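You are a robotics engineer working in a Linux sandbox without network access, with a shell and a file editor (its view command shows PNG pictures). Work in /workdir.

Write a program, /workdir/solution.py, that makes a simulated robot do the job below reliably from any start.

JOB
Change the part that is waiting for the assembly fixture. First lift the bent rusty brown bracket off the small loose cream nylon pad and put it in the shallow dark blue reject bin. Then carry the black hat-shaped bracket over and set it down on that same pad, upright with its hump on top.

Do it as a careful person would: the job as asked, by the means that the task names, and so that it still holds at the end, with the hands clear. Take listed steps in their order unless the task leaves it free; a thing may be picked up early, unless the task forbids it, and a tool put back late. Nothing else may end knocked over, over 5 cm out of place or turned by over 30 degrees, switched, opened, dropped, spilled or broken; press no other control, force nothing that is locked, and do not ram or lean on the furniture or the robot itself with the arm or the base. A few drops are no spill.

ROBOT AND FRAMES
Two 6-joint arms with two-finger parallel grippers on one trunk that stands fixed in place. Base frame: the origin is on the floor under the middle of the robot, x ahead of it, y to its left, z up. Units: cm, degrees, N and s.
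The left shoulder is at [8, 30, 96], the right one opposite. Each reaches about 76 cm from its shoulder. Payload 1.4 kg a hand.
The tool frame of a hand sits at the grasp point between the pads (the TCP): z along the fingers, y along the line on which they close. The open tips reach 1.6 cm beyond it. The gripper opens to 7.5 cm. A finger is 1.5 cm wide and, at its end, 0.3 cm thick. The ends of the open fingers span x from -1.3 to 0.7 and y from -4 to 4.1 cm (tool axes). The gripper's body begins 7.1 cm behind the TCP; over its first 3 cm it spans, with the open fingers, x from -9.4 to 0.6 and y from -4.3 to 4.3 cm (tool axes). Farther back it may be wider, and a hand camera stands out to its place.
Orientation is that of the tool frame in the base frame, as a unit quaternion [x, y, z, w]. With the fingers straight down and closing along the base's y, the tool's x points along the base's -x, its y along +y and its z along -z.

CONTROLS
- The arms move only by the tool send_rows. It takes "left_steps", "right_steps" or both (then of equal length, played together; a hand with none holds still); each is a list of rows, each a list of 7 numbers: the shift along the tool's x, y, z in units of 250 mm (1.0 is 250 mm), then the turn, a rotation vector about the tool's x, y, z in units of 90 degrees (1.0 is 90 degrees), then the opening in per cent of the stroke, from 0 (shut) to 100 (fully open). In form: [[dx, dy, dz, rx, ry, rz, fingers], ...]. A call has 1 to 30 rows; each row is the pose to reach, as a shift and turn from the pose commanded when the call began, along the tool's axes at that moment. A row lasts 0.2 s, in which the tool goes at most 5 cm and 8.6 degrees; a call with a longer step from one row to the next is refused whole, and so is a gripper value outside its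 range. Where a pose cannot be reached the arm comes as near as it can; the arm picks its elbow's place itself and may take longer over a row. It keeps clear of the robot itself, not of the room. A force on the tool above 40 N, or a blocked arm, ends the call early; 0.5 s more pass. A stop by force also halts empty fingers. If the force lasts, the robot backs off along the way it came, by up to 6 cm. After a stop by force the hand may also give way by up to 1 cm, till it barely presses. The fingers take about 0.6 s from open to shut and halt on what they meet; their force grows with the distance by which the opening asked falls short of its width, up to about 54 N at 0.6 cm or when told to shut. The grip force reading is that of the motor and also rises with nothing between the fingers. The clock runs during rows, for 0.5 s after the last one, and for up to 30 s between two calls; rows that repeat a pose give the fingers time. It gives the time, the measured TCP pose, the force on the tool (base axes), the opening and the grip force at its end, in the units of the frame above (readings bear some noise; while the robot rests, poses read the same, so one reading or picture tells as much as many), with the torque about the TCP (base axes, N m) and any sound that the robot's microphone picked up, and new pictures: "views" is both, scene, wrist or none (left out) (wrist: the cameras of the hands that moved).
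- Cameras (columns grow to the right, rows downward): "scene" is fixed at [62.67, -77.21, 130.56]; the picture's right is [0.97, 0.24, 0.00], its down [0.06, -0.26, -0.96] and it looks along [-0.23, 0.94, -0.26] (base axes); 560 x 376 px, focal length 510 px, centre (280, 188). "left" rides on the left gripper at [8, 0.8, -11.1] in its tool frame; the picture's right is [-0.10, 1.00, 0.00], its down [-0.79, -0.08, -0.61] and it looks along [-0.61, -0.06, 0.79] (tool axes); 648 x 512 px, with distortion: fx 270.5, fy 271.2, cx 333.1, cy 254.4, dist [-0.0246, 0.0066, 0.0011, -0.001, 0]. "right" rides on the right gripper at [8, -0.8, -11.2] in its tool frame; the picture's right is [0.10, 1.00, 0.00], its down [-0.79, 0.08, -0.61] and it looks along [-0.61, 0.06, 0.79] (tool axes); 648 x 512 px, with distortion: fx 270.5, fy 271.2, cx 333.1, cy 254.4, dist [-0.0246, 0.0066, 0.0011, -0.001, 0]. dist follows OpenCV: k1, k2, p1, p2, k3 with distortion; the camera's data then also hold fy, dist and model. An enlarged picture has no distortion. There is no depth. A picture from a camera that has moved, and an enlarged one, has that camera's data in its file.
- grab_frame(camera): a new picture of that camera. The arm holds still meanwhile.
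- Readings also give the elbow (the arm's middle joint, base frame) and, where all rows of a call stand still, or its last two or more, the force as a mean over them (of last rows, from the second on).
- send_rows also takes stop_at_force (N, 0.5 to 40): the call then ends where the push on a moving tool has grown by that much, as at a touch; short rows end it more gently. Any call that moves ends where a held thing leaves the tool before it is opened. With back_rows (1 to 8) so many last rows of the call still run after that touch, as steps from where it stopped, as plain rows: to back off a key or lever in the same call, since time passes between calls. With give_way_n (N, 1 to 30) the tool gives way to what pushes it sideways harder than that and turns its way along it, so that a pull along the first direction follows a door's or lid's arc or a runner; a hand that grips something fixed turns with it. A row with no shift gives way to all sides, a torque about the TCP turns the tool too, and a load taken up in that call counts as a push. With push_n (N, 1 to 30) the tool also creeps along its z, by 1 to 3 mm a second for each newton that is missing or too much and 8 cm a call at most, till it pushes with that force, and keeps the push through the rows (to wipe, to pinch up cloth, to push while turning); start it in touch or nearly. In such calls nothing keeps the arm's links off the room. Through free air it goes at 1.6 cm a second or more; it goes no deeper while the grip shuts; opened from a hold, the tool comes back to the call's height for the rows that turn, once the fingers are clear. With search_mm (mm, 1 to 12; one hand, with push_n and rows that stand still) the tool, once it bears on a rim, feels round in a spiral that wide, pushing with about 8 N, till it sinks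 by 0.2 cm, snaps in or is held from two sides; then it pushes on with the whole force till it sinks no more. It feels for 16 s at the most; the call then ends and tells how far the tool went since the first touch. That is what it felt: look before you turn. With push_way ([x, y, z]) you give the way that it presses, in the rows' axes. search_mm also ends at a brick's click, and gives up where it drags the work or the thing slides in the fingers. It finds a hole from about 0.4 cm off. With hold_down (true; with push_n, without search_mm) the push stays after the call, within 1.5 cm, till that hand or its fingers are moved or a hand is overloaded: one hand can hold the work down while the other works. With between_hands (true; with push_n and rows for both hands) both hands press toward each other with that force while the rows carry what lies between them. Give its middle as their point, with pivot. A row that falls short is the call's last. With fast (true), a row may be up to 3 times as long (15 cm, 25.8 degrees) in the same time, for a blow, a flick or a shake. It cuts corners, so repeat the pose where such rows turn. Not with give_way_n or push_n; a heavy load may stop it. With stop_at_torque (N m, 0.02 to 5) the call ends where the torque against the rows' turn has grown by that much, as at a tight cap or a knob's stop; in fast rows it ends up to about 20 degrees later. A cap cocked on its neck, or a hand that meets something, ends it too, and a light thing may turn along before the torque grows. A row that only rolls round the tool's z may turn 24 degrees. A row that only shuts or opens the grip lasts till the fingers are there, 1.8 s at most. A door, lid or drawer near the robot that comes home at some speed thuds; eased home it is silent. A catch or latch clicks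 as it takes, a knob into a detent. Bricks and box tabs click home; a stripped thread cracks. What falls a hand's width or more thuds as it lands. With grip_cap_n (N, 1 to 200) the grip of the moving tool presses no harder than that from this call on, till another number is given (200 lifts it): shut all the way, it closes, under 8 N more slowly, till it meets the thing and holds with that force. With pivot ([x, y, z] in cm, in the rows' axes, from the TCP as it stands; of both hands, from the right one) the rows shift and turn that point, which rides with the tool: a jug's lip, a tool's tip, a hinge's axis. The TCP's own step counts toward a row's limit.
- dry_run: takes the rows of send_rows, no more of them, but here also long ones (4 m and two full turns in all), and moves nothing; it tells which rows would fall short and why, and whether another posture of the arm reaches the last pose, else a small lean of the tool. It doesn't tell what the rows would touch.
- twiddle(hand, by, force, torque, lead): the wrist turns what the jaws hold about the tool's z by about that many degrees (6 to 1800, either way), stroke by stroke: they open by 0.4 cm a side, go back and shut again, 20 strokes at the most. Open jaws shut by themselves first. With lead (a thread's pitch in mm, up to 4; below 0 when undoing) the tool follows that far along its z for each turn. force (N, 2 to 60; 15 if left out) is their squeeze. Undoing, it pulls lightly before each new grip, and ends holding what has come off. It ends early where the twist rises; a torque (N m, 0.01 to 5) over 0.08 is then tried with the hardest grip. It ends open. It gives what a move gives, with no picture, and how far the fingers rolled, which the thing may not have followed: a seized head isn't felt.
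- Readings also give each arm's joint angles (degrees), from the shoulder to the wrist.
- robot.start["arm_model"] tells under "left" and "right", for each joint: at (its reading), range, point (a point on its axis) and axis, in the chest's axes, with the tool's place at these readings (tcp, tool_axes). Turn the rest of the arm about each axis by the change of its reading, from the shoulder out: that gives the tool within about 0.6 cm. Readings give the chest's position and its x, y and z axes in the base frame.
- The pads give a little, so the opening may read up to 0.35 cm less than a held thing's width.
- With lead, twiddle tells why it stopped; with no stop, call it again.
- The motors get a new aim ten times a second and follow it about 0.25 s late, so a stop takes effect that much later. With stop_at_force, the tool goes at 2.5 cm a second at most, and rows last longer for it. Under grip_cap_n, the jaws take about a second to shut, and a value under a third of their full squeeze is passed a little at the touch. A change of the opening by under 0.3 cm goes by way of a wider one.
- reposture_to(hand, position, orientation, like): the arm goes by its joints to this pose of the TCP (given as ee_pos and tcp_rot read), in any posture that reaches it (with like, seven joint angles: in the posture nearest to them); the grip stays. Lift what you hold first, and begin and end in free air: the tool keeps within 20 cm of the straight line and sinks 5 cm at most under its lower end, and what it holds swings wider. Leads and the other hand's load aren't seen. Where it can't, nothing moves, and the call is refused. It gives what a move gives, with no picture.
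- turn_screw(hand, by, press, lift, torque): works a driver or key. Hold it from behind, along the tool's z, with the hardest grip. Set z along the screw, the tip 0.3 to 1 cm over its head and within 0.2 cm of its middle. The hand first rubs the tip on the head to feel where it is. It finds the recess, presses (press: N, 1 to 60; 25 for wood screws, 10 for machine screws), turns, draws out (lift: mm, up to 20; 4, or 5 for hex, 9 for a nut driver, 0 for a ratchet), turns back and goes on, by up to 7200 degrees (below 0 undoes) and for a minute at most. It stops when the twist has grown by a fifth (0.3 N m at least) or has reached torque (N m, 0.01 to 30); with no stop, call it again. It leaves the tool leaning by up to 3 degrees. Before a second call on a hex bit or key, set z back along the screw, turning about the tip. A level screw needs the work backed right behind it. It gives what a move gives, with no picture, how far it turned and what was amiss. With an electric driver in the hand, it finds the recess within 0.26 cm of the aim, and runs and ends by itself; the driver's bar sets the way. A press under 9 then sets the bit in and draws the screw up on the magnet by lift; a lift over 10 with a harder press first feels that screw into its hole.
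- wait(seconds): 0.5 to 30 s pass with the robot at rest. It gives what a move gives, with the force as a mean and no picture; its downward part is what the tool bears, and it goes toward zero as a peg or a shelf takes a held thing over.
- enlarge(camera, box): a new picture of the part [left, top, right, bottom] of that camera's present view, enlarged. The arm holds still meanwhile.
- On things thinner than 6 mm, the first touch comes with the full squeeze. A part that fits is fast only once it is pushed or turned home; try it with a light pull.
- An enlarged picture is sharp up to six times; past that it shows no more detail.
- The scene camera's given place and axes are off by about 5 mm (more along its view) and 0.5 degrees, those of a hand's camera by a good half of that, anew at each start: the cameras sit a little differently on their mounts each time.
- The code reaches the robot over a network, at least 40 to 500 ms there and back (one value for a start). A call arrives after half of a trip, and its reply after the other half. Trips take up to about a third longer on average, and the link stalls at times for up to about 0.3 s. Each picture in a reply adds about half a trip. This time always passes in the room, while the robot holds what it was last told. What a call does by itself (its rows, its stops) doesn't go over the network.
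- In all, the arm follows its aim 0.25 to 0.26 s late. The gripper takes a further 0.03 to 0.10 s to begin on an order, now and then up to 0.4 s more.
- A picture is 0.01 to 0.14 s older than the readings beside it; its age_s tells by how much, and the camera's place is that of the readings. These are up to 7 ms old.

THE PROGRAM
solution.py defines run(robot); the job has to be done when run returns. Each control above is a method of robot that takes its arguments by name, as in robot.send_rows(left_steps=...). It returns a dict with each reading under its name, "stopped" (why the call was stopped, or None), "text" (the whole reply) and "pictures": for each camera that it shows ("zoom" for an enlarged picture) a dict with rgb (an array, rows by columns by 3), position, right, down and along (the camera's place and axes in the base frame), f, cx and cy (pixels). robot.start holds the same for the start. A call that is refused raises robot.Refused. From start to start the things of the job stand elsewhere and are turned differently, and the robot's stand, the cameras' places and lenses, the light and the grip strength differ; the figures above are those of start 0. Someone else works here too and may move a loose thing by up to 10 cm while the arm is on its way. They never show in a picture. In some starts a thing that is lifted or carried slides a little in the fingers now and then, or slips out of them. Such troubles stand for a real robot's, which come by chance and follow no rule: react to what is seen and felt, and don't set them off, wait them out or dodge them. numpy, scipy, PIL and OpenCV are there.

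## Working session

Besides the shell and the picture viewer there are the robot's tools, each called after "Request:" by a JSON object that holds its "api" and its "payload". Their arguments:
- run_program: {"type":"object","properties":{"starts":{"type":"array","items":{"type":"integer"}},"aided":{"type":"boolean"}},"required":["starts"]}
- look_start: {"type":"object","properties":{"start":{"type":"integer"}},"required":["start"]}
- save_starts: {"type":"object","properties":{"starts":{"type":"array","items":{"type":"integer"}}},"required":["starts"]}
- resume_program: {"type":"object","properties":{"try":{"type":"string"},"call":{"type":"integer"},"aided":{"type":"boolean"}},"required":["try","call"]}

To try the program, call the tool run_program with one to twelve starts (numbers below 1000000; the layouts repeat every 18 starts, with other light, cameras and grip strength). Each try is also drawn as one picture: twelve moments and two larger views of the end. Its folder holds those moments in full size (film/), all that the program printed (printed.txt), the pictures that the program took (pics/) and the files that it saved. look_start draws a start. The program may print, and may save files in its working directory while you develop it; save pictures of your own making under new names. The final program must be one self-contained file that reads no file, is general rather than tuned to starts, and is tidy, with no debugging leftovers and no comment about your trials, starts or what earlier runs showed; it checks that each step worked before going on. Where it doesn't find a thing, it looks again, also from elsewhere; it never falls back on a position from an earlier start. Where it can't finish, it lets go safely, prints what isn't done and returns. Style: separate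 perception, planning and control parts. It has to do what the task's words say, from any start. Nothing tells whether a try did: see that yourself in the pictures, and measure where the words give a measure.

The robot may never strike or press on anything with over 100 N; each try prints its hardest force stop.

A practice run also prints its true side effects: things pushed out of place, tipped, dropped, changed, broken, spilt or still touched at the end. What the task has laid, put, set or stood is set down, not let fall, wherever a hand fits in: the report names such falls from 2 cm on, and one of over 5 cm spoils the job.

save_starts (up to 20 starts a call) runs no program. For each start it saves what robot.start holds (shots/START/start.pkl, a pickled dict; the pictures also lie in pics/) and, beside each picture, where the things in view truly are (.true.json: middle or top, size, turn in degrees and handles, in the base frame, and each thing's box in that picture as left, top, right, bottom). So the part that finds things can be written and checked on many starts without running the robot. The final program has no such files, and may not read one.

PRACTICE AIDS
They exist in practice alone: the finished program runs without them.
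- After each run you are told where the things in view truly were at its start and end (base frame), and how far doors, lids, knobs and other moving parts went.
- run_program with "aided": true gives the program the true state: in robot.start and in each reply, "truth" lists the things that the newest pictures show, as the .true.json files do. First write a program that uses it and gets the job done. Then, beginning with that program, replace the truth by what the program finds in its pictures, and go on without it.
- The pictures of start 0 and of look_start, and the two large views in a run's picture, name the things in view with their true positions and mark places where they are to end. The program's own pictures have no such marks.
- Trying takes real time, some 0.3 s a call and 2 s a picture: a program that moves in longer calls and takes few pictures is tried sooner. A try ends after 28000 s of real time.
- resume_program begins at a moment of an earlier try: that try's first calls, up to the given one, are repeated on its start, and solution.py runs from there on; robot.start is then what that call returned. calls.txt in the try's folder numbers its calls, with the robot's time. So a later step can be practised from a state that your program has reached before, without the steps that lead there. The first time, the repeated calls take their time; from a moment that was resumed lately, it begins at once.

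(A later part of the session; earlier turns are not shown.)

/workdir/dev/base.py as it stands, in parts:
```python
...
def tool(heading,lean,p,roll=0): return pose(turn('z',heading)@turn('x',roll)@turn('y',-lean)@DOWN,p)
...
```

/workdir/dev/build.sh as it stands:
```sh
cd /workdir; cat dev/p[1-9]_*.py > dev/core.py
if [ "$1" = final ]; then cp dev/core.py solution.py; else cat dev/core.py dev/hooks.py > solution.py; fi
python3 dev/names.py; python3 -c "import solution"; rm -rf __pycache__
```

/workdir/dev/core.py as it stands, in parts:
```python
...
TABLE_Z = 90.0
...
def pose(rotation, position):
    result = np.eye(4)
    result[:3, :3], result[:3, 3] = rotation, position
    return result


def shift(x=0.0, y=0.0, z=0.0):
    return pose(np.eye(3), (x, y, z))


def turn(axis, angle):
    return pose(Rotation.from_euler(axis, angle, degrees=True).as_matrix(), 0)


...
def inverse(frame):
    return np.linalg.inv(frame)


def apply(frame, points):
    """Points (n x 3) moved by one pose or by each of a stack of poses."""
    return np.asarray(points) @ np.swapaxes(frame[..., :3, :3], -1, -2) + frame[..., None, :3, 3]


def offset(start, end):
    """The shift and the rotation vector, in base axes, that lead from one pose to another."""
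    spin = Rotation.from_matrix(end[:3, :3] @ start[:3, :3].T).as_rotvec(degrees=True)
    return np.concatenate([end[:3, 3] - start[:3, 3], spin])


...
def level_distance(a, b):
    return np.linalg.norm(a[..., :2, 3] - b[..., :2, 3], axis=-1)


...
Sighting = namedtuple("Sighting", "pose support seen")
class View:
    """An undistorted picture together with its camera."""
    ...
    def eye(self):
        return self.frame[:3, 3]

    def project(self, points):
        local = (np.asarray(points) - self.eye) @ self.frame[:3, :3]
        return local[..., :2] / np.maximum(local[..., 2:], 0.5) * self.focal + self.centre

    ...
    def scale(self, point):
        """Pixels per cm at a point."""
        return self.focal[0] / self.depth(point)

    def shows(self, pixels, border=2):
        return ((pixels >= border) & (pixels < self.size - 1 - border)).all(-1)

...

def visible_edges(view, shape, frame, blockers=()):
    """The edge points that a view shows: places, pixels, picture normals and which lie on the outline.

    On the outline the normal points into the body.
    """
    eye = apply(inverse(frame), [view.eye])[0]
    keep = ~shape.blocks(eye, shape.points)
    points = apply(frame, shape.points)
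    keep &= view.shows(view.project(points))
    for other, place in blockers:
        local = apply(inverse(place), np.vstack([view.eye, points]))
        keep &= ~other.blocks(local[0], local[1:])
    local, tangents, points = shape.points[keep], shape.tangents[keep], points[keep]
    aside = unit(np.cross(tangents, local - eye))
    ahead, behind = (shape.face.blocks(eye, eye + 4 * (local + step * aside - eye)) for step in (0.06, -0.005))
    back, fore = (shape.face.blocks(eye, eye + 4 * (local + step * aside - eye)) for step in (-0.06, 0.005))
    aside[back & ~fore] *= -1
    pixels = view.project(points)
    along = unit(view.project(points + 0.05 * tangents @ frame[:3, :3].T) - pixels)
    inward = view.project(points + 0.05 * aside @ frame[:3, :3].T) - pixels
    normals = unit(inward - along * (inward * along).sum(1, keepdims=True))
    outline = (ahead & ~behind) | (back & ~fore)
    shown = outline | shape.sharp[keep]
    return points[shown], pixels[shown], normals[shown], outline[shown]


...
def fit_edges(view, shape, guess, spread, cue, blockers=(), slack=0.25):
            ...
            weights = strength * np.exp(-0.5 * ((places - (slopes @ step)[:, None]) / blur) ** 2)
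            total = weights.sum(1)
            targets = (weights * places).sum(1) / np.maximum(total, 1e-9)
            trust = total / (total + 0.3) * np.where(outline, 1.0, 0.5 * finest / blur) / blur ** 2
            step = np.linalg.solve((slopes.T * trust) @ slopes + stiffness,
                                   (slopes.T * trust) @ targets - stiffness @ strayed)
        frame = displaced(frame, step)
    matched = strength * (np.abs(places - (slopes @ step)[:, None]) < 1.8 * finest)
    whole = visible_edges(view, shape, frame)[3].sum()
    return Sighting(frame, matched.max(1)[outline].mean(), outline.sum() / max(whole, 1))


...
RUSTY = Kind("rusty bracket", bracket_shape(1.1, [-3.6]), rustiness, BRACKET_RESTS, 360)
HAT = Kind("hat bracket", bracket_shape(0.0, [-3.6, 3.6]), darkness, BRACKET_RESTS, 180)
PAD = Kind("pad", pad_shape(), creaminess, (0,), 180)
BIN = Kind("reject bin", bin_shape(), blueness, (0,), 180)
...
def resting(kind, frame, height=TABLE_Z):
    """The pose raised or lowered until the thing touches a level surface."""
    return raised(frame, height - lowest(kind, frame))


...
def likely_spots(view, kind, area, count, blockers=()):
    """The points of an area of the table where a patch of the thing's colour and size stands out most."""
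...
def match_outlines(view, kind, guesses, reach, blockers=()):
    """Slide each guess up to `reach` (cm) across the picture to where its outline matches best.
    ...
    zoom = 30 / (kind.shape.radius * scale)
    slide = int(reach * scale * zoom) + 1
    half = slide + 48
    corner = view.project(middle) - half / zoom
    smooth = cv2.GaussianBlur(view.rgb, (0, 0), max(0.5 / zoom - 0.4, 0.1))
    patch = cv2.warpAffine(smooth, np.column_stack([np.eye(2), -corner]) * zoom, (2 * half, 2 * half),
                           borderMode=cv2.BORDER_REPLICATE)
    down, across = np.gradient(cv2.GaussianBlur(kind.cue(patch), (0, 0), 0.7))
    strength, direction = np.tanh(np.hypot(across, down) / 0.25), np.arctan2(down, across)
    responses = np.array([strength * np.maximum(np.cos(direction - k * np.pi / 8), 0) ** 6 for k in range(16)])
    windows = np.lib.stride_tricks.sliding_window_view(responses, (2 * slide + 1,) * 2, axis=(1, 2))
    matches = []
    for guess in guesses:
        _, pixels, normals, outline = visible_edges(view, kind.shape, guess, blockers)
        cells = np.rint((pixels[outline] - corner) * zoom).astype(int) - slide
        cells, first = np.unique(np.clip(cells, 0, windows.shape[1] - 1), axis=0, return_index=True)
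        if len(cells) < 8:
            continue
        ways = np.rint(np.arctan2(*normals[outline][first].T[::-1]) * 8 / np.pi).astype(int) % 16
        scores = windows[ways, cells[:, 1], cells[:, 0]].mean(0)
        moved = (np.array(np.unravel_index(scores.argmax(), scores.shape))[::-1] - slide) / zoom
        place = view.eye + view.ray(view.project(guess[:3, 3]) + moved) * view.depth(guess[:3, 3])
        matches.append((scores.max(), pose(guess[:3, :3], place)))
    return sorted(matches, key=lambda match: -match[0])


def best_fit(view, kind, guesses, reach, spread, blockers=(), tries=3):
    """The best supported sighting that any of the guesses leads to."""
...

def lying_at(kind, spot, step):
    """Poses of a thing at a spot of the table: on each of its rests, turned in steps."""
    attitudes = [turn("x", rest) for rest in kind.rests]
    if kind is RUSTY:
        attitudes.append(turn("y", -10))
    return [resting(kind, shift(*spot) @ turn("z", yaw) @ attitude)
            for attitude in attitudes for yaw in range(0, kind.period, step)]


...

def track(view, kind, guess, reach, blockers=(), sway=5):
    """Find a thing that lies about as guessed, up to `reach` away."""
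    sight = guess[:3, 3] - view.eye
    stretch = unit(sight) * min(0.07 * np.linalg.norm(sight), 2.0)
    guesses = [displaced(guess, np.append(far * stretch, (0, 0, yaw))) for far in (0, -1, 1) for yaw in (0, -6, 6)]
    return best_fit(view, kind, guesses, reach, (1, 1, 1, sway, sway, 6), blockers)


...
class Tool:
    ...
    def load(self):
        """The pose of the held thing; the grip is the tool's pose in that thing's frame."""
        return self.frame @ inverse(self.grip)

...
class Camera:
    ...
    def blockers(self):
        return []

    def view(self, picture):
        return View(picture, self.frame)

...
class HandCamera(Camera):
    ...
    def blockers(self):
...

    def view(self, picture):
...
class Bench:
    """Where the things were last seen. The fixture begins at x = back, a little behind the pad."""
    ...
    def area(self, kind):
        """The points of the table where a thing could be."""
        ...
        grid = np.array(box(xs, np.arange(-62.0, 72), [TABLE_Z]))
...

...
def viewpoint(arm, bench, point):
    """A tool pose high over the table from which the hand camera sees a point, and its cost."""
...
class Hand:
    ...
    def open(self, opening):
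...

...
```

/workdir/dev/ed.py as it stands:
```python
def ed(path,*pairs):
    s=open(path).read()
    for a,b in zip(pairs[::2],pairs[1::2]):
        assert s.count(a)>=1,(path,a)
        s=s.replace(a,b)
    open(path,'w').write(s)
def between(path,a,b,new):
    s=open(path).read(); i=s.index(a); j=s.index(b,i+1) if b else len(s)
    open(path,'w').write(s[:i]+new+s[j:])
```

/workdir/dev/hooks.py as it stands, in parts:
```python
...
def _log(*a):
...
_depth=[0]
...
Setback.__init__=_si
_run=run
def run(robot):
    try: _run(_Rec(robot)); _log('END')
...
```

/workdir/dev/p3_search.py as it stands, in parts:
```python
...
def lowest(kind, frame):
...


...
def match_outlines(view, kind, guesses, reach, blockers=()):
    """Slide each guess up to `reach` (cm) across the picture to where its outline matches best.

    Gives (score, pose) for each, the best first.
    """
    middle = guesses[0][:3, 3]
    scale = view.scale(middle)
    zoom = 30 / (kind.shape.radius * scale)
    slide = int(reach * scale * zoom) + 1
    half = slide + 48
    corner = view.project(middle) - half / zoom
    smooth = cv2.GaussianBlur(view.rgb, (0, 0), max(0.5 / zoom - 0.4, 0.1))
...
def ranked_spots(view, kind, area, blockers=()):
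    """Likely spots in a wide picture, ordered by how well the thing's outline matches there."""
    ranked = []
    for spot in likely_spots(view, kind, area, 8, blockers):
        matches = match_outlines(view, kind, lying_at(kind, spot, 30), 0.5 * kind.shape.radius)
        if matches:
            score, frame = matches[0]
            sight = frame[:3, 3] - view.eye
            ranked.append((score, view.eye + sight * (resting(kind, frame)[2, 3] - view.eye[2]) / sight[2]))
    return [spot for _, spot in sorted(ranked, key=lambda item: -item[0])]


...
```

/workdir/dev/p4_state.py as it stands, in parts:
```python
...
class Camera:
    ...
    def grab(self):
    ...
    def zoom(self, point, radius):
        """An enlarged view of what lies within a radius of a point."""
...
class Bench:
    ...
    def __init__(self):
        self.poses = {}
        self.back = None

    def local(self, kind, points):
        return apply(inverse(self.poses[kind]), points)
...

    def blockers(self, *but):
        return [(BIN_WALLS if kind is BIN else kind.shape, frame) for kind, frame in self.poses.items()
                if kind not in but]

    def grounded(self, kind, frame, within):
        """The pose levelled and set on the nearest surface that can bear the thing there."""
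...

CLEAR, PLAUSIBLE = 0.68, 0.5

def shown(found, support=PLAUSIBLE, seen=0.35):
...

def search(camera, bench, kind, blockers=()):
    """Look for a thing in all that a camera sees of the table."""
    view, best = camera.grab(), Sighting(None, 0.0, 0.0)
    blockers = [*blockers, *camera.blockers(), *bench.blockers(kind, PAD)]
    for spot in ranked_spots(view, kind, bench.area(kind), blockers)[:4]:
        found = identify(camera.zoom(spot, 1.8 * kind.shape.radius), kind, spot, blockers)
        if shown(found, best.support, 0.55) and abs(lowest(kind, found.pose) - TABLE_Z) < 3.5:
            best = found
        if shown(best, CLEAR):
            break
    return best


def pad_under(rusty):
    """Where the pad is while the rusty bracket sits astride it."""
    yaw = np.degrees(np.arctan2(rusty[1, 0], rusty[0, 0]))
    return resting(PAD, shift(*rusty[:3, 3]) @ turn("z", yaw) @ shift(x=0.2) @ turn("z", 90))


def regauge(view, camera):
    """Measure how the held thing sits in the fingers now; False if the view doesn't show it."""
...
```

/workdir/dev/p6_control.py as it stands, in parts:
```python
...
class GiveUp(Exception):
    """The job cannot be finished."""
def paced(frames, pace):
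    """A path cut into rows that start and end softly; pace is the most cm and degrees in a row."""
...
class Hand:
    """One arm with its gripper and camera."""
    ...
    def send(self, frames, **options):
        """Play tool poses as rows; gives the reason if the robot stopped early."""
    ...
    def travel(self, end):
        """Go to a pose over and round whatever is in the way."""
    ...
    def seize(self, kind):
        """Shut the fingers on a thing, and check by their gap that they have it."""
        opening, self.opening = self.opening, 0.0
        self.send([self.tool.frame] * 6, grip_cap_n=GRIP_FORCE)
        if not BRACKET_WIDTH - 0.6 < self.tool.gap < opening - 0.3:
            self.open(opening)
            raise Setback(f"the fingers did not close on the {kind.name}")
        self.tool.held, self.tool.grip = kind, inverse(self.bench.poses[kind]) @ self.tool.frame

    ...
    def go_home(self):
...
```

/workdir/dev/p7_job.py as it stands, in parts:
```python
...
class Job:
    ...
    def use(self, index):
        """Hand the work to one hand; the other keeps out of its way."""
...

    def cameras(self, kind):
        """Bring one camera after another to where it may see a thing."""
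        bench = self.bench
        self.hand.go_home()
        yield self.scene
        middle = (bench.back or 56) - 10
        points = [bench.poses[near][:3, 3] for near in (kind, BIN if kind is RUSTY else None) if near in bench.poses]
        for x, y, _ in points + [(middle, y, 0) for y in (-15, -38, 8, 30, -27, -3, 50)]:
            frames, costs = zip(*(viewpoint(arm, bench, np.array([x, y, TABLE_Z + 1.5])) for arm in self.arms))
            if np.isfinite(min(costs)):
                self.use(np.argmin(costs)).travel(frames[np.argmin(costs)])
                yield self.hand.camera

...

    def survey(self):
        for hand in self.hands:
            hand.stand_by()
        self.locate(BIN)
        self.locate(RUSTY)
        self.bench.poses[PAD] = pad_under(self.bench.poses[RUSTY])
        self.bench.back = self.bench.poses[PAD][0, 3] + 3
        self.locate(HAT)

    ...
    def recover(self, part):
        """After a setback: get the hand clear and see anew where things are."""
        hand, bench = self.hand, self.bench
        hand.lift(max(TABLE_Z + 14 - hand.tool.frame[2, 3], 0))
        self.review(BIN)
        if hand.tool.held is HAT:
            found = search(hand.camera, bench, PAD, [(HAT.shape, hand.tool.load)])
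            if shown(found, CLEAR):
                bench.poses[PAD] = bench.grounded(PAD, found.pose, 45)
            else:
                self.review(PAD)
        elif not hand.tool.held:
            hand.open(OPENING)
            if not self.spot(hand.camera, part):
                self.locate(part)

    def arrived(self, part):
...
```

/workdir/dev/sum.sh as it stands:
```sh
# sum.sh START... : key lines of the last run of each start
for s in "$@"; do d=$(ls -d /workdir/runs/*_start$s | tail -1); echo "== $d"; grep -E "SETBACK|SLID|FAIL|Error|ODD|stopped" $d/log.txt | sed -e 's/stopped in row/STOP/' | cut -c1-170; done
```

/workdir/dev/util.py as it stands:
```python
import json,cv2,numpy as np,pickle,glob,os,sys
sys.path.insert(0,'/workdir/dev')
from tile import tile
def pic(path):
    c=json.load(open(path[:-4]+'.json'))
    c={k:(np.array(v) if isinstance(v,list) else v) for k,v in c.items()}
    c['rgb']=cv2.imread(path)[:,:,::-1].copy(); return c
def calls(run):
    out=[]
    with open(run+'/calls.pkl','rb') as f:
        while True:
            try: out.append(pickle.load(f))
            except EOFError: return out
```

Request:
{"api": "save_starts", "payload": {"starts": [120,121,122,123,124,125,126,127,128,129,130,131,132,133,134,135,136,137,138,139]}}

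```text
shots/120: start.pkl, pics/000_scene.true.json, pics/000_right.true.json, pics/000_left.true.json
shots/121: start.pkl, pics/000_scene.true.json, pics/000_right.true.json, pics/000_left.true.json
shots/122: start.pkl, pics/000_scene.true.json, pics/000_right.true.json, pics/000_left.true.json
shots/123: start.pkl, pics/000_scene.true.json, pics/000_right.true.json, pics/000_left.true.json
shots/124: start.pkl, pics/000_scene.true.json, pics/000_right.true.json, pics/000_left.true.json
shots/125: start.pkl, pics/000_scene.true.json, pics/000_right.true.json, pics/000_left.true.json
shots/126: start.pkl, pics/000_scene.true.json, pics/000_right.true.json, pics/000_left.true.json
shots/127: start.pkl, pics/000_scene.true.json, pics/000_right.true.json, pics/000_left.true.json
shots/128: start.pkl, pics/000_scene.true.json, pics/000_right.true.json, pics/000_left.true.json
shots/129: start.pkl, pics/000_scene.true.json, pics/000_right.true.json, pics/000_left.true.json
shots/130: start.pkl, pics/000_scene.true.json, pics/000_right.true.json, pics/000_left.true.json
shots/131: start.pkl, pics/000_scene.true.json, pics/000_right.true.json, pics/000_left.true.json
shots/132: start.pkl, pics/000_scene.true.json, pics/000_right.true.json, pics/000_left.true.json
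shots/133: start.pkl, pics/000_scene.true.json, pics/000_right.true.json, pics/000_left.true.json
shots/134: start.pkl, pics/000_scene.true.json, pics/000_right.true.json, pics/000_left.true.json
shots/135: start.pkl, pics/000_scene.true.json, pics/000_right.true.json, pics/000_left.true.json
shots/136: start.pkl, pics/000_scene.true.json, pics/000_right.true.json, pics/000_left.true.json
shots/137: start.pkl, pics/000_scene.true.json, pics/000_right.true.json, pics/000_left.true.json
shots/138: start.pkl, pics/000_scene.true.json, pics/000_right.true.json, pics/000_left.true.json
shots/139: start.pkl, pics/000_scene.true.json, pics/000_right.true.json, pics/000_left.true.json
```

```bash
cd /workdir; ls shots/4 shots/4/pics; cat shots/4/pics/*scene.true.json | head -c 900; cat dev/t2.py | head -30; cat > dev/t6.py <<'E'
from util import *
from core import *
import core
v=View(pic(sorted(glob.glob('runs/010_start4/pics/*_scene.png'))[-1]))
print(v.frame)
b=Bench(); b.poses[BIN]=shift(46.9,24.5,95)@turn('z',168); b.back=59.8
for s in likely_spots(v,HAT,b.area(HAT),14,b.blockers()): print(s, v.project(s))
E
python3 dev/t6.py
```

```text
shots/4:
pics
start.pkl

shots/4/pics:
000_left.json
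000_left.png
000_left.true.json
000_right.json
000_right.png
000_right.true.json
000_scene.json
000_scene.png
000_scene.true.json
{"time_s": 0.0, "things": [{"name": "bent rusty bracket", "centre": [58.0, -5.0, 91.9], "size": [9.0, 4.4, 2.2], "yaw": -90.0, "tilt": 10, "foot_top_z": [90.0, 93.8], "box": [257, 307, 302, 338]}, {"name": "blue reject bin", "centre": [49.2, 24.0, 95.0], "size": [21.0, 33.0, 10.0], "yaw": 167.0, "tilt": 0, "foot_top_z": [90.0, 100.0], "box": [334, 227, 560, 328]}, {"name": "black hat bracket", "centre": [51.0, -32.8, 91.1], "size": [9.0, 4.4, 2.2], "yaw": -68.0, "tilt": 0, "foot_top_z": [90.0, 92.2], "box": [69, 300, 131, 331]}, {"name": "spare nylon rest pad", "centre": [58.0, -5.2, 90.7], "size": [4.6, 6.0, 1.4], "yaw": -90.0, "tilt": 0, "foot_top_z": [90.0, 91.4], "box": [257, 320, 288, 342]}]}from shapefit import *
import time
np.set_printoptions(suppress=True,linewidth=200)
def true_pose(T,k):
    key={'rusty bracket':'rusty','hat bracket':'hat','pad':'pad','reject bin':'bin'}[k.name]
    t=[t for t in T if key in t['name']][0]; P=shift(*t['centre'])@turn('z',t['yaw']+(90 if k is PAD else 0))
    return P@turn('y',-10.6) if k is RUSTY else P
def err(k,P,Q):
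    o=min((offset(P@turn('z',a),Q) for a in range(0,360,k.period)),key=lambda o:np.linalg.norm(o[3:])); return f'{o[:3].round(1)} {np.linalg.norm(o[3:]):.0f}'
if __name__=='__main__':
  for run in sorted(glob.glob('runs/007*')):
    z=zooms(run); T=calls(run)[0][2]['truth']; out=[]; t0=time.time()
    for k,(cam,v,_,last) in zip((RUSTY,HAT,BIN),z):
        P=true_pose(T,k); f=identify(v,k,P[:3,3]+(1,1,0)); out.append(f'{err(k,P,f.pose)} s{f.support:.2f}')
    for cam,v,_,last in z[3:]:
        tool=pose(Rotation.from_quat(last[cam+'_tcp_rot']).as_matrix(),last[cam+'_ee_pos']); v.frame=inverse(tool)@v.frame
        F=finger_offset(v,7.5); out.append('none' if F is None else str(F[:3,3].round(2)))
    print(run[-2:],' | '.join(out),round(time.time()-t0,1))
[[ 8.12765588e-02  2.05507505e-01 -9.75274724e-01  1.31400000e+02]
 [ 9.96691587e-01 -1.67818452e-02  7.95251485e-02 -9.82000000e+00]
 [-2.38946015e-05 -9.78511643e-01 -2.06191572e-01  1.27810000e+02]
 [ 0.00000000e+00  0.00000000e+00  0.00000000e+00  1.00000000e+00]]
[ 37.8 -35.   91.5] [104.94956367 276.72425238]
[ 39.8 -14.   91.5] [217.3514468 277.297312 ]
[39.8 -5.  91.5] [265.47230638 275.8335984 ]
[56.8 16.  91.5] [402.96579817 311.55184981]
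[ 55.8 -33.   91.5] [ 89.18561818 320.13135026]
[62.8 10.  91.5] [375.90819459 330.95470696]
[58.8 26.  91.5] [469.20300821 314.86620408]
[54.8  8.  91.5] [350.76432121 307.89207217]
[37.8  7.  91.5] [326.74765718 270.11091063]
[37.8  1.  91.5] [295.97268094 271.02852643]
[59.8 -5.  91.5] [272.75636336 325.33029167]
[ 38.8 -21.   91.5] [180.00162696 276.44022321]
[ 38.8 -27.   91.5] [147.47865682 277.41962643]
[ 49.8 -32.   91.5] [105.49998194 303.34231104]
```

```bash
cd /workdir; python3 - <<'E'
import sys; sys.path.insert(0,'dev')
from ed import *
between('dev/p3_search.py','def lying_at(','def track(','''def lying_at(kind, spot, step, rests):
    """Poses of a thing at a spot of the table: on each of the given rests, turned in steps."""
    attitudes = [turn("x", rest) for rest in rests]
    if kind is RUSTY and 0 in rests:
        attitudes.append(turn("y", -10))
    return [resting(kind, shift(*spot) @ turn("z", yaw) @ attitude)
            for attitude in attitudes for yaw in range(0, kind.period, step)]


def ranked_spots(view, kind, area, rests, blockers=()):
    """Likely spots in a wide picture, ordered by how well the thing's outline matches there."""
    ranked = []
    for spot in likely_spots(view, kind, area, 20, blockers):
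        matches = match_outlines(view, kind, lying_at(kind, spot, 20, rests), 0.7 * kind.shape.radius)
        if matches:
            score, frame = matches[0]
            sight = frame[:3, 3] - view.eye
            ranked.append((score, view.eye + sight * (resting(kind, frame)[2, 3] - view.eye[2]) / sight[2]))
    spots = []
    for score, spot in sorted(ranked, key=lambda item: -item[0]):
        if all(np.linalg.norm(spot - other) > 0.5 * kind.shape.radius for other in spots):
            spots.append(spot)
            SCORES.append(score)
    return spots

SCORES=[]
def identify(view, kind, spot, rests, blockers=()):
    """Find how a thing lies near a spot, on one of the given rests."""
    sway = 10 if len(kind.rests) > 1 else 1
    spread, sightings = (1, 1, 1, sway, sway, 10), []
    for rest in rests:
        found = best_fit(view, kind, lying_at(kind, spot, 10, [rest]), 0.6 * kind.shape.radius, spread, blockers, 6)
        sightings += [found, track(view, kind, found.pose, 0.5, blockers, sway)]
    return max(sightings, key=lambda sighting: sighting.support)


''')
ed('dev/p2_fit.py','''def visible_edges(view, shape, frame, blockers=()):''','''def visible_edges(view, shape, frame, blockers=(), border=2):''',
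'keep &= view.shows(view.project(points))','keep &= view.shows(view.project(points), border)',
'whole = visible_edges(view, shape, frame)[3].sum()','whole = visible_edges(view, shape, frame, border=-np.inf)[3].sum()')
E
cat dev/p[1-9]_*.py > dev/core.py
cat > dev/t6.py <<'E'
from util import *
from core import *
import core,time
from multiprocessing import Pool
def true_pose(T,k):
    key={'rusty bracket':'rusty','hat bracket':'hat','pad':'pad','reject bin':'bin'}[k.name]
    t=[t for t in T if key in t['name']]
    if not t: return None
    t=t[0]; P=shift(*t['centre'])@turn('z',t['yaw']+(90 if k is PAD else 0))
    return P@turn('y',-10.6) if k is RUSTY else P
def one(s):
    v=View(pic(f'shots/{s}/pics/000_scene.png')); T=sum((json.load(open(f'shots/{s}/pics/000_{c}.true.json'))['things'] for c in ('scene','left','right')),[])
    P={k:true_pose(T,k) for k in (BIN,RUSTY,HAT)}
    if any(p is None for p in P.values()): return f'{s} missing {[k.name for k in P if P[k] is None]}'
    b=Bench(); out=[]
    for k in (BIN,RUSTY,HAT):
        core.SCORES.clear(); t0=time.time()
        sp=ranked_spots(v,k,b.area(k),(0,),b.blockers(PAD))
        d=[np.linalg.norm(v.project(x)-v.project(P[k][:3,3]))/v.scale(x)/k.shape.radius for x in sp]
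        r=next((i for i,x in enumerate(d) if x<.6),None); sc=core.SCORES
        oth=max([c for c,x in zip(sc,d) if x>.6] or [0])
        out.append(f'{k.name[:3]} r{r} {0 if r is None else sc[r]:.2f}/{oth:.2f}' if r!=0 or sc[r]-oth<.1 else '')
        b.poses[k]=P[k]
        if k is RUSTY: b.back=P[k][0,3]+3
    return f'{s} '+' '.join(out) if any(out) else ''
if __name__=='__main__':
    t0=time.time()
    with Pool(2) as p:
        for l in p.imap(one,[int(a) for a in sys.argv[1:]] or [*range(18),*range(100,140)]):
            if l: print(l)
    print(time.time()-t0)
E
OMP_NUM_THREADS=1 python3 dev/t6.py
```

```text
1   hat r2 0.43/0.52
4   hat r7 0.37/0.70
6   hat r0 0.53/0.45
8   hat r2 0.44/0.54
10  rus rNone 0.00/0.30 hat r0 0.56/0.51
12   hat r7 0.35/0.47
15  rus r0 0.37/0.29 hat r1 0.72/0.75
101  rus r0 0.33/0.29 hat r0 0.55/0.46
102   hat r2 0.48/0.52
104   hat rNone 0.00/0.43
106   hat r0 0.48/0.47
107  rus r0 0.49/0.49 hat r0 0.44/0.42
108   hat r0 0.55/0.46
110 rej r0 0.51/0.50  
113   hat r3 0.40/0.41
114   hat r0 0.50/0.44
117  rus r0 0.47/0.37 
119 rej r0 0.50/0.43  
120   hat r0 0.52/0.49
122  rus r0 0.42/0.33 
123   hat r1 0.57/0.66
124   hat r1 0.44/0.45
127   hat r0 0.50/0.44
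129   hat r1 0.52/0.52
130   hat r1 0.47/0.50
132   hat r1 0.45/0.69
134   hat r0 0.52/0.50
136 rej r0 0.51/0.46  hat r0 0.62/0.55
138   hat r0 0.57/0.49
139  rus r0 0.43/0.38 
29.365242958068848
```

```bash
cd /workdir; python3 - <<'E'
import sys; sys.path.insert(0,'dev')
from ed import *
ed('dev/p3_search.py','np.hypot(across, down) / 0.25)','np.hypot(across, down) / TH)',
'''        scores = windows[ways, cells[:, 1], cells[:, 0]].mean(0)
''','''        values = windows[ways, cells[:, 1], cells[:, 0]]
        quarters = [part.mean(0) for part in np.array_split(values[np.argsort(ways)], 4)]
        scores = np.mean(quarters, axis=0) - LAM * np.std(quarters, axis=0)
''','SCORES=[]','import os\nTH=float(os.environ.get("TH",.25)); LAM=float(os.environ.get("LAM",0))\nSCORES=[]')
ed('dev/t6.py',"r!=0 or sc[r]-oth<.1","r!=0","if l: print(l)","if l: print(' '.join(l.split()),end=' | ')")
E
cat dev/p[1-9]_*.py > dev/core.py; export OMP_NUM_THREADS=1
for p in "0.12 0" "0.25 0.7" "0.12 0.7" "0.07 0.7"; do set -- $p; echo "TH $1 LAM $2"; TH=$1 LAM=$2 python3 dev/t6.py; done
```

```text
TH 0.12 LAM 0
1 hat r2 0.49/0.56 | 4 hat r7 0.45/0.75 | 8 hat r1 0.51/0.59 | 10 rus rNone 0.00/0.43 | 12 hat r5 0.44/0.50 | 15 hat r1 0.74/0.79 | 102 hat r2 0.54/0.58 | 104 hat rNone 0.00/0.47 | 113 hat r2 0.49/0.53 | 123 hat r1 0.61/0.73 | 129 hat r1 0.56/0.58 | 132 hat r3 0.52/0.73 | 27.316226959228516
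TH 0.25 LAM 0.7
1 hat r1 0.35/0.41 | 4 hat r4 0.29/0.48 | 10 rus rNone 0.00/0.22 | 12 hat r2 0.28/0.31 | 104 hat rNone 0.00/0.22 | 106 hat r1 0.30/0.33 | 113 hat r1 0.33/0.33 | 120 hat r1 0.43/0.47 | 123 hat r1 0.45/0.59 | 132 hat r1 0.39/0.51 | 32.6346173286438
TH 0.12 LAM 0.7
1 hat r1 0.42/0.47 | 4 hat r3 0.36/0.55 | 10 rus r1 0.30/0.35 | 12 hat r1 0.36/0.38 | 15 hat r1 0.65/0.66 | 104 hat r14 0.21/0.29 | 106 hat r2 0.33/0.39 | 113 hat r1 0.42/0.43 | 120 hat r1 0.50/0.52 | 123 hat r1 0.49/0.67 | 132 hat r1 0.46/0.54 | 136 rej r1 0.43/0.46 | 27.93068265914917
TH 0.07 LAM 0.7
1 hat r1 0.44/0.50 | 4 hat r2 0.39/0.59 | 10 rus r1 0.35/0.42 | 15 hat r1 0.66/0.66 | 102 hat r1 0.48/0.54 | 104 hat r14 0.24/0.38 | 105 hat r1 0.49/0.52 | 106 hat r2 0.34/0.42 | 113 hat r1 0.46/0.46 | 120 hat r1 0.52/0.53 | 123 hat r1 0.50/0.69 | 127 hat r1 0.48/0.53 | 132 hat r2 0.48/0.55 | 136 rej r1 0.47/0.48 hat r2 0.48/0.49 | 26.7413649559021
```

```bash
cd /workdir; python3 - <<'E'
import sys; sys.path.insert(0,'dev')
from ed import *
ed('dev/p3_search.py','/ TH)','/ 0.12)','LAM * np.std','0.7 * np.std','import os\nTH=float(os.environ.get("TH",.25)); LAM=float(os.environ.get("LAM",0))\nSCORES=[]','','            SCORES.append(score)\n','','for score, spot in sorted(ranked','for _, spot in sorted(ranked',
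'    Gives (score, pose) for each, the best first.','    Gives (score, pose) for each, the best first. A match counts for less if only some sides have an edge.')
ed('dev/p4_state.py','''        self.poses = {}
        self.back = None
''','''        self.poses = {}
        self.handled = set()
        self.back = None
''','''    def blockers(self, *but):''','''    def rests(self, kind):
        """The ways a thing may lie: upright, until the robot has had it in hand."""
        return kind.rests if kind in self.handled else kind.rests[:1]

    def blockers(self, *but):''','CLEAR, PLAUSIBLE = 0.68, 0.5','CERTAIN, CLEAR, PLAUSIBLE = 0.8, 0.68, 0.5')
between('dev/p4_state.py','def search(','def pad_under','''def search(camera, bench, kind, blockers=()):
    """Look for a thing in all that a camera sees of the table; a sighting of only part of it counts for less."""
    view, best, rests = camera.grab(), Sighting(None, 0.0, 0.0), bench.rests(kind)
    blockers = [*blockers, *camera.blockers(), *bench.blockers(kind, PAD)]
    for spot in ranked_spots(view, kind, bench.area(kind), rests, blockers)[:5]:
        found = identify(camera.zoom(spot, 1.8 * kind.shape.radius), kind, spot, rests, blockers)
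        found = found._replace(support=found.support * min(0.4 + 0.75 * found.seen, 1))
        if found.support > best.support and abs(lowest(kind, found.pose) - TABLE_Z) < 3.5:
            best = found
        if best.support > CERTAIN:
            break
    return best


''')
ed('dev/p6_control.py','''        opening, self.opening = self.opening, 0.0
''','''        opening, self.opening = self.opening, 0.0
        self.bench.handled.add(kind)
''')
between('dev/p7_job.py','    def cameras(','    def survey','''    def note(self, kind, found, camera):
        """Enter where a thing was seen. A hand camera tells a slope less well than the scene camera."""
        propped = kind in (RUSTY, HAT) and level_distance(self.bench.poses.get(PAD, found.pose), found.pose) < 7
        self.bench.poses[kind] = self.bench.grounded(kind, found.pose, 5 if propped or camera is self.scene else 14)

    def look_from_above(self, point):
        """Bring a hand camera to where it sees a point of the table; False if neither can get there."""
        frames, costs = zip(*(viewpoint(arm, self.bench, np.array([*point, TABLE_Z + 1.5])) for arm in self.arms))
        if np.isfinite(min(costs)):
            self.use(np.argmin(costs)).travel(frames[np.argmin(costs)])
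        return np.isfinite(min(costs))

    def locate(self, kind, closely=False):
        """Find a thing with the scene camera or, where that leaves a doubt, from one lookout after another."""
        bench = self.bench
        self.hand.go_home()
        found = search(self.scene, bench, kind)
        if not closely and shown(found, {BIN: PLAUSIBLE, RUSTY: CLEAR}.get(kind, CERTAIN)):
            return self.note(kind, found, self.scene)
        lookouts = [bench.poses[near][:2, 3] for near in (kind, BIN) if kind in bench.poses]
        lookouts += [((bench.back or 56) - 10, y) for y in (-15, -38, 8, 30, -27, -3, 50)]
        hints = []
        while lookouts:
            if found.support > 0.42 and all(level_distance(found.pose, hint) > 4 for hint in hints):
                hints.append(found.pose)
                lookouts.insert(0, found.pose[:2, 3])
            if self.look_from_above(lookouts.pop(0)):
                found = search(self.hand.camera, bench, kind)
                if shown(found, CLEAR):
                    return self.note(kind, found, self.hand.camera)
        raise GiveUp(f"no camera finds the {kind.name}")

''')
ed('dev/p7_job.py','''            if not self.spot(hand.camera, part):
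                self.locate(part)
''','''            found = search(hand.camera, bench, part)
            if shown(found, CERTAIN):
                self.note(part, found, hand.camera)
            else:
                self.locate(part, closely=True)
''')
ed('dev/hooks.py','''_run=run
''','''MONITOR=True
def _follow(self,path,pace,**o):
    rows=paced([self.tool.frame,*path],pace); n=6 if self.tool.held and MONITOR else 30
    for first in range(0,len(rows),n):
        st=self.send(rows[first:first+n],**o)
        if self.tool.held and MONITOR and not o:
            g=self.tool.grip; _depth[0]+=1; ok=regauge(self.camera.zoom(self.tool.frame[:3,3],9),self.camera); _depth[0]-=1
            d=offset(self.tool.frame@inverse(g),self.tool.load)
            if not ok or np.linalg.norm(d[:3])>.17 or np.linalg.norm(d[3:])>2.5: _log('SLIDE',ok,d[:3].round(2),d[3:].round(),'gap',self.tool.gap,'tip',apply(self.tool.grip,[(0.6,0,1.6)])[0].round(2))
        if st: return st
Hand.follow=_follow
_run=run
''')
E
sh dev/build.sh
```

```text
(no output)
```

Request:
{"api": "run_program", "payload": {"starts": [0,1,4,7,8,9]}}

```text
start 0: the program ran to its end; ended at 222 s after 167 calls; force stops 0; side effects: none; picture: runs/013_start0/film.png
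truly, at the start (base frame, cm): bent rusty bracket middle [58.0, 14.8, 91.9], turned -90.0 degrees; blue reject bin middle [48.7, 49.7, 95.0], turned -25.0 degrees; black hat bracket middle [54.2, -9.8, 91.1], turned 64.0 degrees; spare nylon rest pad middle [58.0, 14.6, 90.7], turned -90.0 degrees
truly, at the end (base frame, cm): blue reject bin middle [48.7, 49.7, 95.0], turned -25.0 degrees; black hat bracket middle [58.1, 14.9, 92.5], turned 40.0 degrees; spare nylon rest pad middle [57.9, 14.9, 90.7], turned -90.0 degrees
truly, parts that move: front left clamp arm turns from 0 (shut) to 115 (open) degrees: 115 at the start, 115 to 115 on the way, 115 at the end; fixture clamp switch turns from 0 (shut) to 90 (open) degrees: 0 at the start, 0 to 0 on the way, 0 at the end; main switch turns from 0 (shut) to 90 (open) degrees: 90 at the start, 90 to 90 on the way, 90 at the end
Looking again: the rusty bracket has left the fingers.
Looking again: the hat bracket is not where it was.
Done: the rusty bracket is in the reject bin and the hat bracket stands on the pad.

start 1: the program ran to its end; ended at 148 s after 103 calls; force stops 0; side effects: none; picture: runs/013_start1/film.png
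truly, at the start (base frame, cm): bent rusty bracket middle [58.0, 13.1, 91.9], turned -90.0 degrees; blue reject bin middle [48.9, 42.3, 95.0], turned -18.0 degrees; black hat bracket middle [58.1, 2.2, 91.1], turned -10.0 degrees; spare nylon rest pad middle [58.0, 12.9, 90.7], turned -90.0 degrees; fixture clamp switch middle [68.3, -44.0, 98.8], turned to 0.0 degrees (shut 0.0, open 90.0)
truly, at the end (base frame, cm): bent rusty bracket middle [50.3, 45.8, 91.5], turned -18.0 degrees; blue reject bin middle [48.9, 42.3, 95.0], turned -18.0 degrees; black hat bracket middle [58.2, 12.7, 92.5], turned 27.0 degrees; spare nylon rest pad middle [57.9, 13.0, 90.7], turned -90.0 degrees
truly, parts that move: fixture clamp switch turns from 0 (shut) to 90 (open) degrees: 0 at the start, 0 to 0 on the way, 0 at the end; front left clamp arm turns from 0 (shut) to 115 (open) degrees: 115 at the start, 115 to 115 on the way, 115 at the end
Done: the rusty bracket is in the reject bin and the hat bracket stands on the pad.

start 4: the program ran to its end; ended at 324 s after 203 calls; force stops 0; side effects: bad bracket was dropped, not set down; bent rusty bracket was let fall 13 cm into its place; picture: runs/013_start4/film.png
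truly, at the start (base frame, cm): bent rusty bracket middle [58.0, -5.0, 91.9], turned -90.0 degrees; blue reject bin middle [49.2, 24.0, 95.0], turned 167.0 degrees; black hat bracket middle [51.0, -32.8, 91.1], turned -68.0 degrees; spare nylon rest pad middle [58.0, -5.2, 90.7], turned -90.0 degrees
truly, at the end (base frame, cm): bent rusty bracket middle [50.8, 32.8, 91.5], turned -51.0 degrees; blue reject bin middle [49.2, 24.0, 95.0], turned 167.0 degrees; black hat bracket middle [58.6, -5.9, 92.5], turned -49.0 degrees; spare nylon rest pad middle [57.7, -5.0, 90.7], turned -90.0 degrees
truly, parts that move: front left clamp arm turns from 0 (shut) to 115 (open) degrees: 115 at the start, 115 to 115 on the way, 115 at the end; fixture clamp switch turns from 0 (shut) to 90 (open) degrees: 0 at the start, 0 to 0 on the way, 0 at the end; main switch turns from 0 (shut) to 90 (open) degrees: 90 at the start, 90 to 90 on the way, 90 at the end; gun test button slides from 0 (shut) to 4 (open) mm: -0 at the start, -0 to -0 on the way, -0 at the end; far clamp switch turns from 0 (shut) to 90 (open) degrees: 90 at the start, 90 to 90 on the way, 90 at the end; emergency stop button slides from 0 (shut) to 8 (open) mm: 0 at the start, 0 to 0 on the way, 0 at the end; reset button slides from 0 (shut) to 4 (open) mm: -0 at the start, -0 to -0 on the way, -0 at the end; front right clamp arm turns from 0 (shut) to 115 (open) degrees: 115 at the start, 115 to 115 on the way, 115 at the end
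Looking again: the rusty bracket has left the fingers.
Looking again: the hat bracket has left the fingers.
Looking again: the hat bracket is not where it was.
Looking again: the hat bracket has left the fingers.
Done: the rusty bracket is in the reject bin and the hat bracket stands on the pad.

start 7: the program ran to its end; ended at 245 s after 155 calls; force stops 1, the hardest at 40 N; side effects: none; picture: runs/013_start7/film.png
truly, at the start (base frame, cm): bent rusty bracket middle [58.0, -9.5, 91.9], turned -90.0 degrees; blue reject bin middle [51.8, 15.2, 95.0], turned -132.0 degrees; black hat bracket middle [50.6, -31.3, 91.1], turned -157.0 degrees; spare nylon rest pad middle [58.0, -9.7, 90.7], turned -90.0 degrees
truly, at the end (base frame, cm): bent rusty bracket middle [46.1, 21.4, 91.5], turned -45.0 degrees; blue reject bin middle [53.2, 16.7, 95.0], turned -132.0 degrees; black hat bracket middle [57.7, -10.0, 92.5], turned -146.0 degrees; spare nylon rest pad middle [57.8, -9.9, 90.7], turned -90.0 degrees
truly, parts that move: fixture clamp switch turns from 0 (shut) to 90 (open) degrees: 0 at the start, 0 to 0 on the way, 0 at the end; main switch turns from 0 (shut) to 90 (open) degrees: 90 at the start, 90 to 90 on the way, 90 at the end; front right clamp arm turns from 0 (shut) to 115 (open) degrees: 115 at the start, 115 to 115 on the way, 115 at the end; gun test button slides from 0 (shut) to 4 (open) mm: -0 at the start, -0 to -0 on the way, -0 at the end; far clamp switch turns from 0 (shut) to 90 (open) degrees: 90 at the start, 90 to 90 on the way, 90 at the end; reset button slides from 0 (shut) to 4 (open) mm: -0 at the start, -0 to -0 on the way, -0 at the end; emergency stop button slides from 0 (shut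) to 8 (open) mm: 0 at the start, 0 to 0 on the way, 0 at the end
Looking again: the rusty bracket does not show where it was set down.
Looking again: the hat bracket is not where it was.
Done: the rusty bracket is in the reject bin and the hat bracket stands on the pad.

start 8: the program ran to its end; ended at 159 s after 112 calls; force stops 0; side effects: none; picture: runs/013_start8/film.png
truly, at the start (base frame, cm): bent rusty bracket middle [58.0, -0.3, 91.9], turned -90.0 degrees; blue reject bin middle [49.6, 22.6, 95.0], turned -1.0 degrees; black hat bracket middle [50.5, -17.8, 91.1], turned 125.0 degrees; spare nylon rest pad middle [58.0, -0.5, 90.7], turned -90.0 degrees; fixture clamp switch middle [68.3, -44.0, 98.8], turned to 0.0 degrees (shut 0.0, open 90.0)
truly, at the end (base frame, cm): bent rusty bracket middle [46.8, 22.8, 91.5], turned -91.0 degrees; blue reject bin middle [49.6, 22.6, 95.0], turned -1.0 degrees; black hat bracket middle [58.1, -0.7, 92.5], turned -144.0 degrees; spare nylon rest pad middle [58.0, -0.3, 90.7], turned -89.0 degrees
truly, parts that move: fixture clamp switch turns from 0 (shut) to 90 (open) degrees: 0 at the start, 0 to 0 on the way, 0 at the end; front right clamp arm turns from 0 (shut) to 115 (open) degrees: 115 at the start, 115 to 115 on the way, 115 at the end; main switch turns from 0 (shut) to 90 (open) degrees: 90 at the start, 90 to 90 on the way, 90 at the end; gun test button slides from 0 (shut) to 4 (open) mm: -0 at the start, -0 to -0 on the way, -0 at the end
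Done: the rusty bracket is in the reject bin and the hat bracket stands on the pad.

start 9: the program ran to its end; ended at 145 s after 107 calls; force stops 0; side effects: none; picture: runs/013_start9/film.png
truly, at the start (base frame, cm): bent rusty bracket middle [63.0, -4.4, 91.9], turned -90.0 degrees; blue reject bin middle [50.3, 35.3, 95.0], turned -179.0 degrees; black hat bracket middle [64.7, -27.5, 91.1], turned 0.0 degrees; spare nylon rest pad middle [63.0, -4.6, 90.7], turned -90.0 degrees
truly, at the end (base frame, cm): bent rusty bracket middle [50.2, 42.8, 91.5], turned 1.0 degrees; blue reject bin middle [50.3, 35.3, 95.0], turned -179.0 degrees; black hat bracket middle [62.7, -4.7, 92.5], turned 32.0 degrees; spare nylon rest pad middle [62.9, -4.4, 90.7], turned -90.0 degrees
truly, parts that move: front right clamp arm turns from 0 (shut) to 115 (open) degrees: 115 at the start, 115 to 115 on the way, 115 at the end; far clamp switch turns from 0 (shut) to 90 (open) degrees: 90 at the start, 90 to 90 on the way, 90 at the end; fixture clamp switch turns from 0 (shut) to 90 (open) degrees: 0 at the start, 0 to 0 on the way, 0 at the end; main switch turns from 0 (shut) to 90 (open) degrees: 90 at the start, 90 to 90 on the way, 90 at the end
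Done: the rusty bracket is in the reject bin and the hat bracket stands on the pad.
```

```bash
cd /workdir; sh dev/sum.sh 0 1 4 7 8 9
```

```text
== /workdir/runs/013_start0
[25 35s] SLIDE True [-0.02  0.39 -0.02] [0. 0. 0.] gap 4.94 tip [ 0.   -0.18 -0.37]
[34 45s]    ODD {'heard': 'thud'}
[34 45s] SETBACK the rusty bracket has left the fingers
[34 45s]     mv l 6 [ 54.   32.5 111.8] h38 r-11 l35 err [ 0.2 -0.3 -0.1] 1 gap 2.28 F [-6.  0. -4.] STOP 6 (left hand): the held thing left the tool; the commanded pose 
[56 74s] SLIDE True [-0.04 -0.05 -0.17] [-2.  2.  0.] gap 4.34 tip [ 0.16 -0.02  0.09]
[58 76s] SLIDE True [ 0.09 -0.01 -0.61] [ 1. -0.  0.] gap 4.32 tip [ 0.18 -0.02  0.7 ]
[98 129s] SETBACK the hat bracket is not where it was
[147 195s] SLIDE True [ 0.4   0.18 -0.95] [ 8. 21.  8.] gap 4.72 tip [-0.24  0.68  0.83]
[151 199s] SLIDE True [-0.16  0.12  0.07] [0. 0. 0.] gap 4.72 tip [-0.24  0.36  0.83]
[155 201s]    align l SLID drift [ 0.2 -1.9 -0.8] twist [-1.  4.  3.]
== /workdir/runs/013_start1
[83 118s] SLIDE True [0.01 0.02 0.32] [-1. -5.  0.] gap 4.37 tip [ 0.22 -0.   -0.91]
[85 121s] SLIDE True [-0.17 -0.07 -1.09] [-3. 17. -1.] gap 4.37 tip [-0.04 -0.02  0.17]
== /workdir/runs/013_start4
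[52 66s] SLIDE True [ 0.   -0.07 -0.31] [-0. -0.  0.] gap 4.78 tip [-0.02  0.02 -0.07]
[57 72s]    ODD {'heard': 'thud'}
[57 72s] SETBACK the rusty bracket has left the fingers
[57 72s]     mv l 4 [ 50.9  30.8 106.2] h77 r-10 l39 err [-0.2  0.   1.3] 3 gap 2.4 F [ 9. -4.  6.] STOP 4 (left hand): the held thing left the tool; the commanded pose i
[83 120s] SETBACK the hat bracket has left the fingers
[83 120s]     mv r 6 [ 50.8 -32.2  96. ] h-68 r0 l36 err [ 0.2  0.  -0.2] 0 gap 0.78 F [5. 2. 1.] STOP 6 (right hand): the held thing left the tool; the commanded pose is
[126 206s]    align r SLID drift [-0.5  0.4  0.6] twist [-6. -2.  1.]
[128 212s] SETBACK the hat bracket is not where it was
[159 268s]    align r SLID drift [-0.5  0.4  2.1] twist [ 1. -7. -5.]
[176 288s] SLIDE True [0.16 0.   0.06] [-0. -0.  0.] gap 4.83 tip [-0.01  0.41 -0.11]
[186 298s] SLIDE True [ 0.23 -0.   -0.54] [-11.   8.  -6.] gap 4.81 tip [0.09 0.65 0.3 ]
[188 300s] SLIDE True [-0.28  0.28  0.01] [ 3.  3. 11.] gap 4.81 tip [-0.16  0.68  0.29]
[190 302s] SLIDE True [ 0.33  1.1  -0.28] [1. 0. 7.] gap 4.81 tip [-0.3   1.85  0.3 ]
[192 303s] SLIDE True [-0.1  -0.37  0.09] [-0. -0. -2.] gap 4.81 tip [-0.27  1.45  0.29]
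[196 309s] SETBACK the hat bracket has left the fingers
[196 309s]     mv r 3 [56.2 -8.6 95.7] h45 r0 l56 err [0.2 0.1 0.8] 0 gap 2.08 F [-9. -2. -2.] STOP 3 (right hand): the held thing left the tool; the commanded pose is no
== /workdir/runs/013_start7
[59 85s]     mv r 5 [46.2 18.5 94.2] h50 r9 l51 err [-0.3 -0.2 -0.9] 2 gap 6.57 F [ 1.  1. -0.] STOP 5 (right hand): the force on the tool passed its limit at 40 N (the r
[60 86s]     mv r 5 [46.2 18.5 92.1] h50 r9 l49 err [-0.3 -0.2  1.1] 0 gap 6.57 F [-1. -1. -0.] STOP 3 (right hand): the force on the tool changed by as much as was asked
[61 88s]     mv r 5 [46.2 18.5 92.1] h50 r9 l49 err [-0.3 -0.1  1.1] 0 gap 6.57 F [-2. -4. -1.] STOP 5 (right hand): the force on the tool changed by as much as was asked
[64 94s] SETBACK the rusty bracket does not show where it was set down
[102 172s]    align r FAIL drift [-1.4 -1.1  1.2] twist [-4. -3.  1.]
[102 172s] SETBACK the hat bracket is not where it was
[127 205s] SLIDE True [-0.17 -0.09 -0.77] [-5. 11. -1.] gap 4.37 tip [-0.02  0.01  0.4 ]
== /workdir/runs/013_start8
[86 123s] SLIDE True [-0.03  0.13 -0.58] [7. 5. 1.] gap 4.35 tip [0.04 0.01 0.25]
== /workdir/runs/013_start9
[79 111s] SLIDE True [-0.02  0.01 -0.48] [-0.  8. -0.] gap 4.37 tip [-0.03  0.01  0.05]
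```

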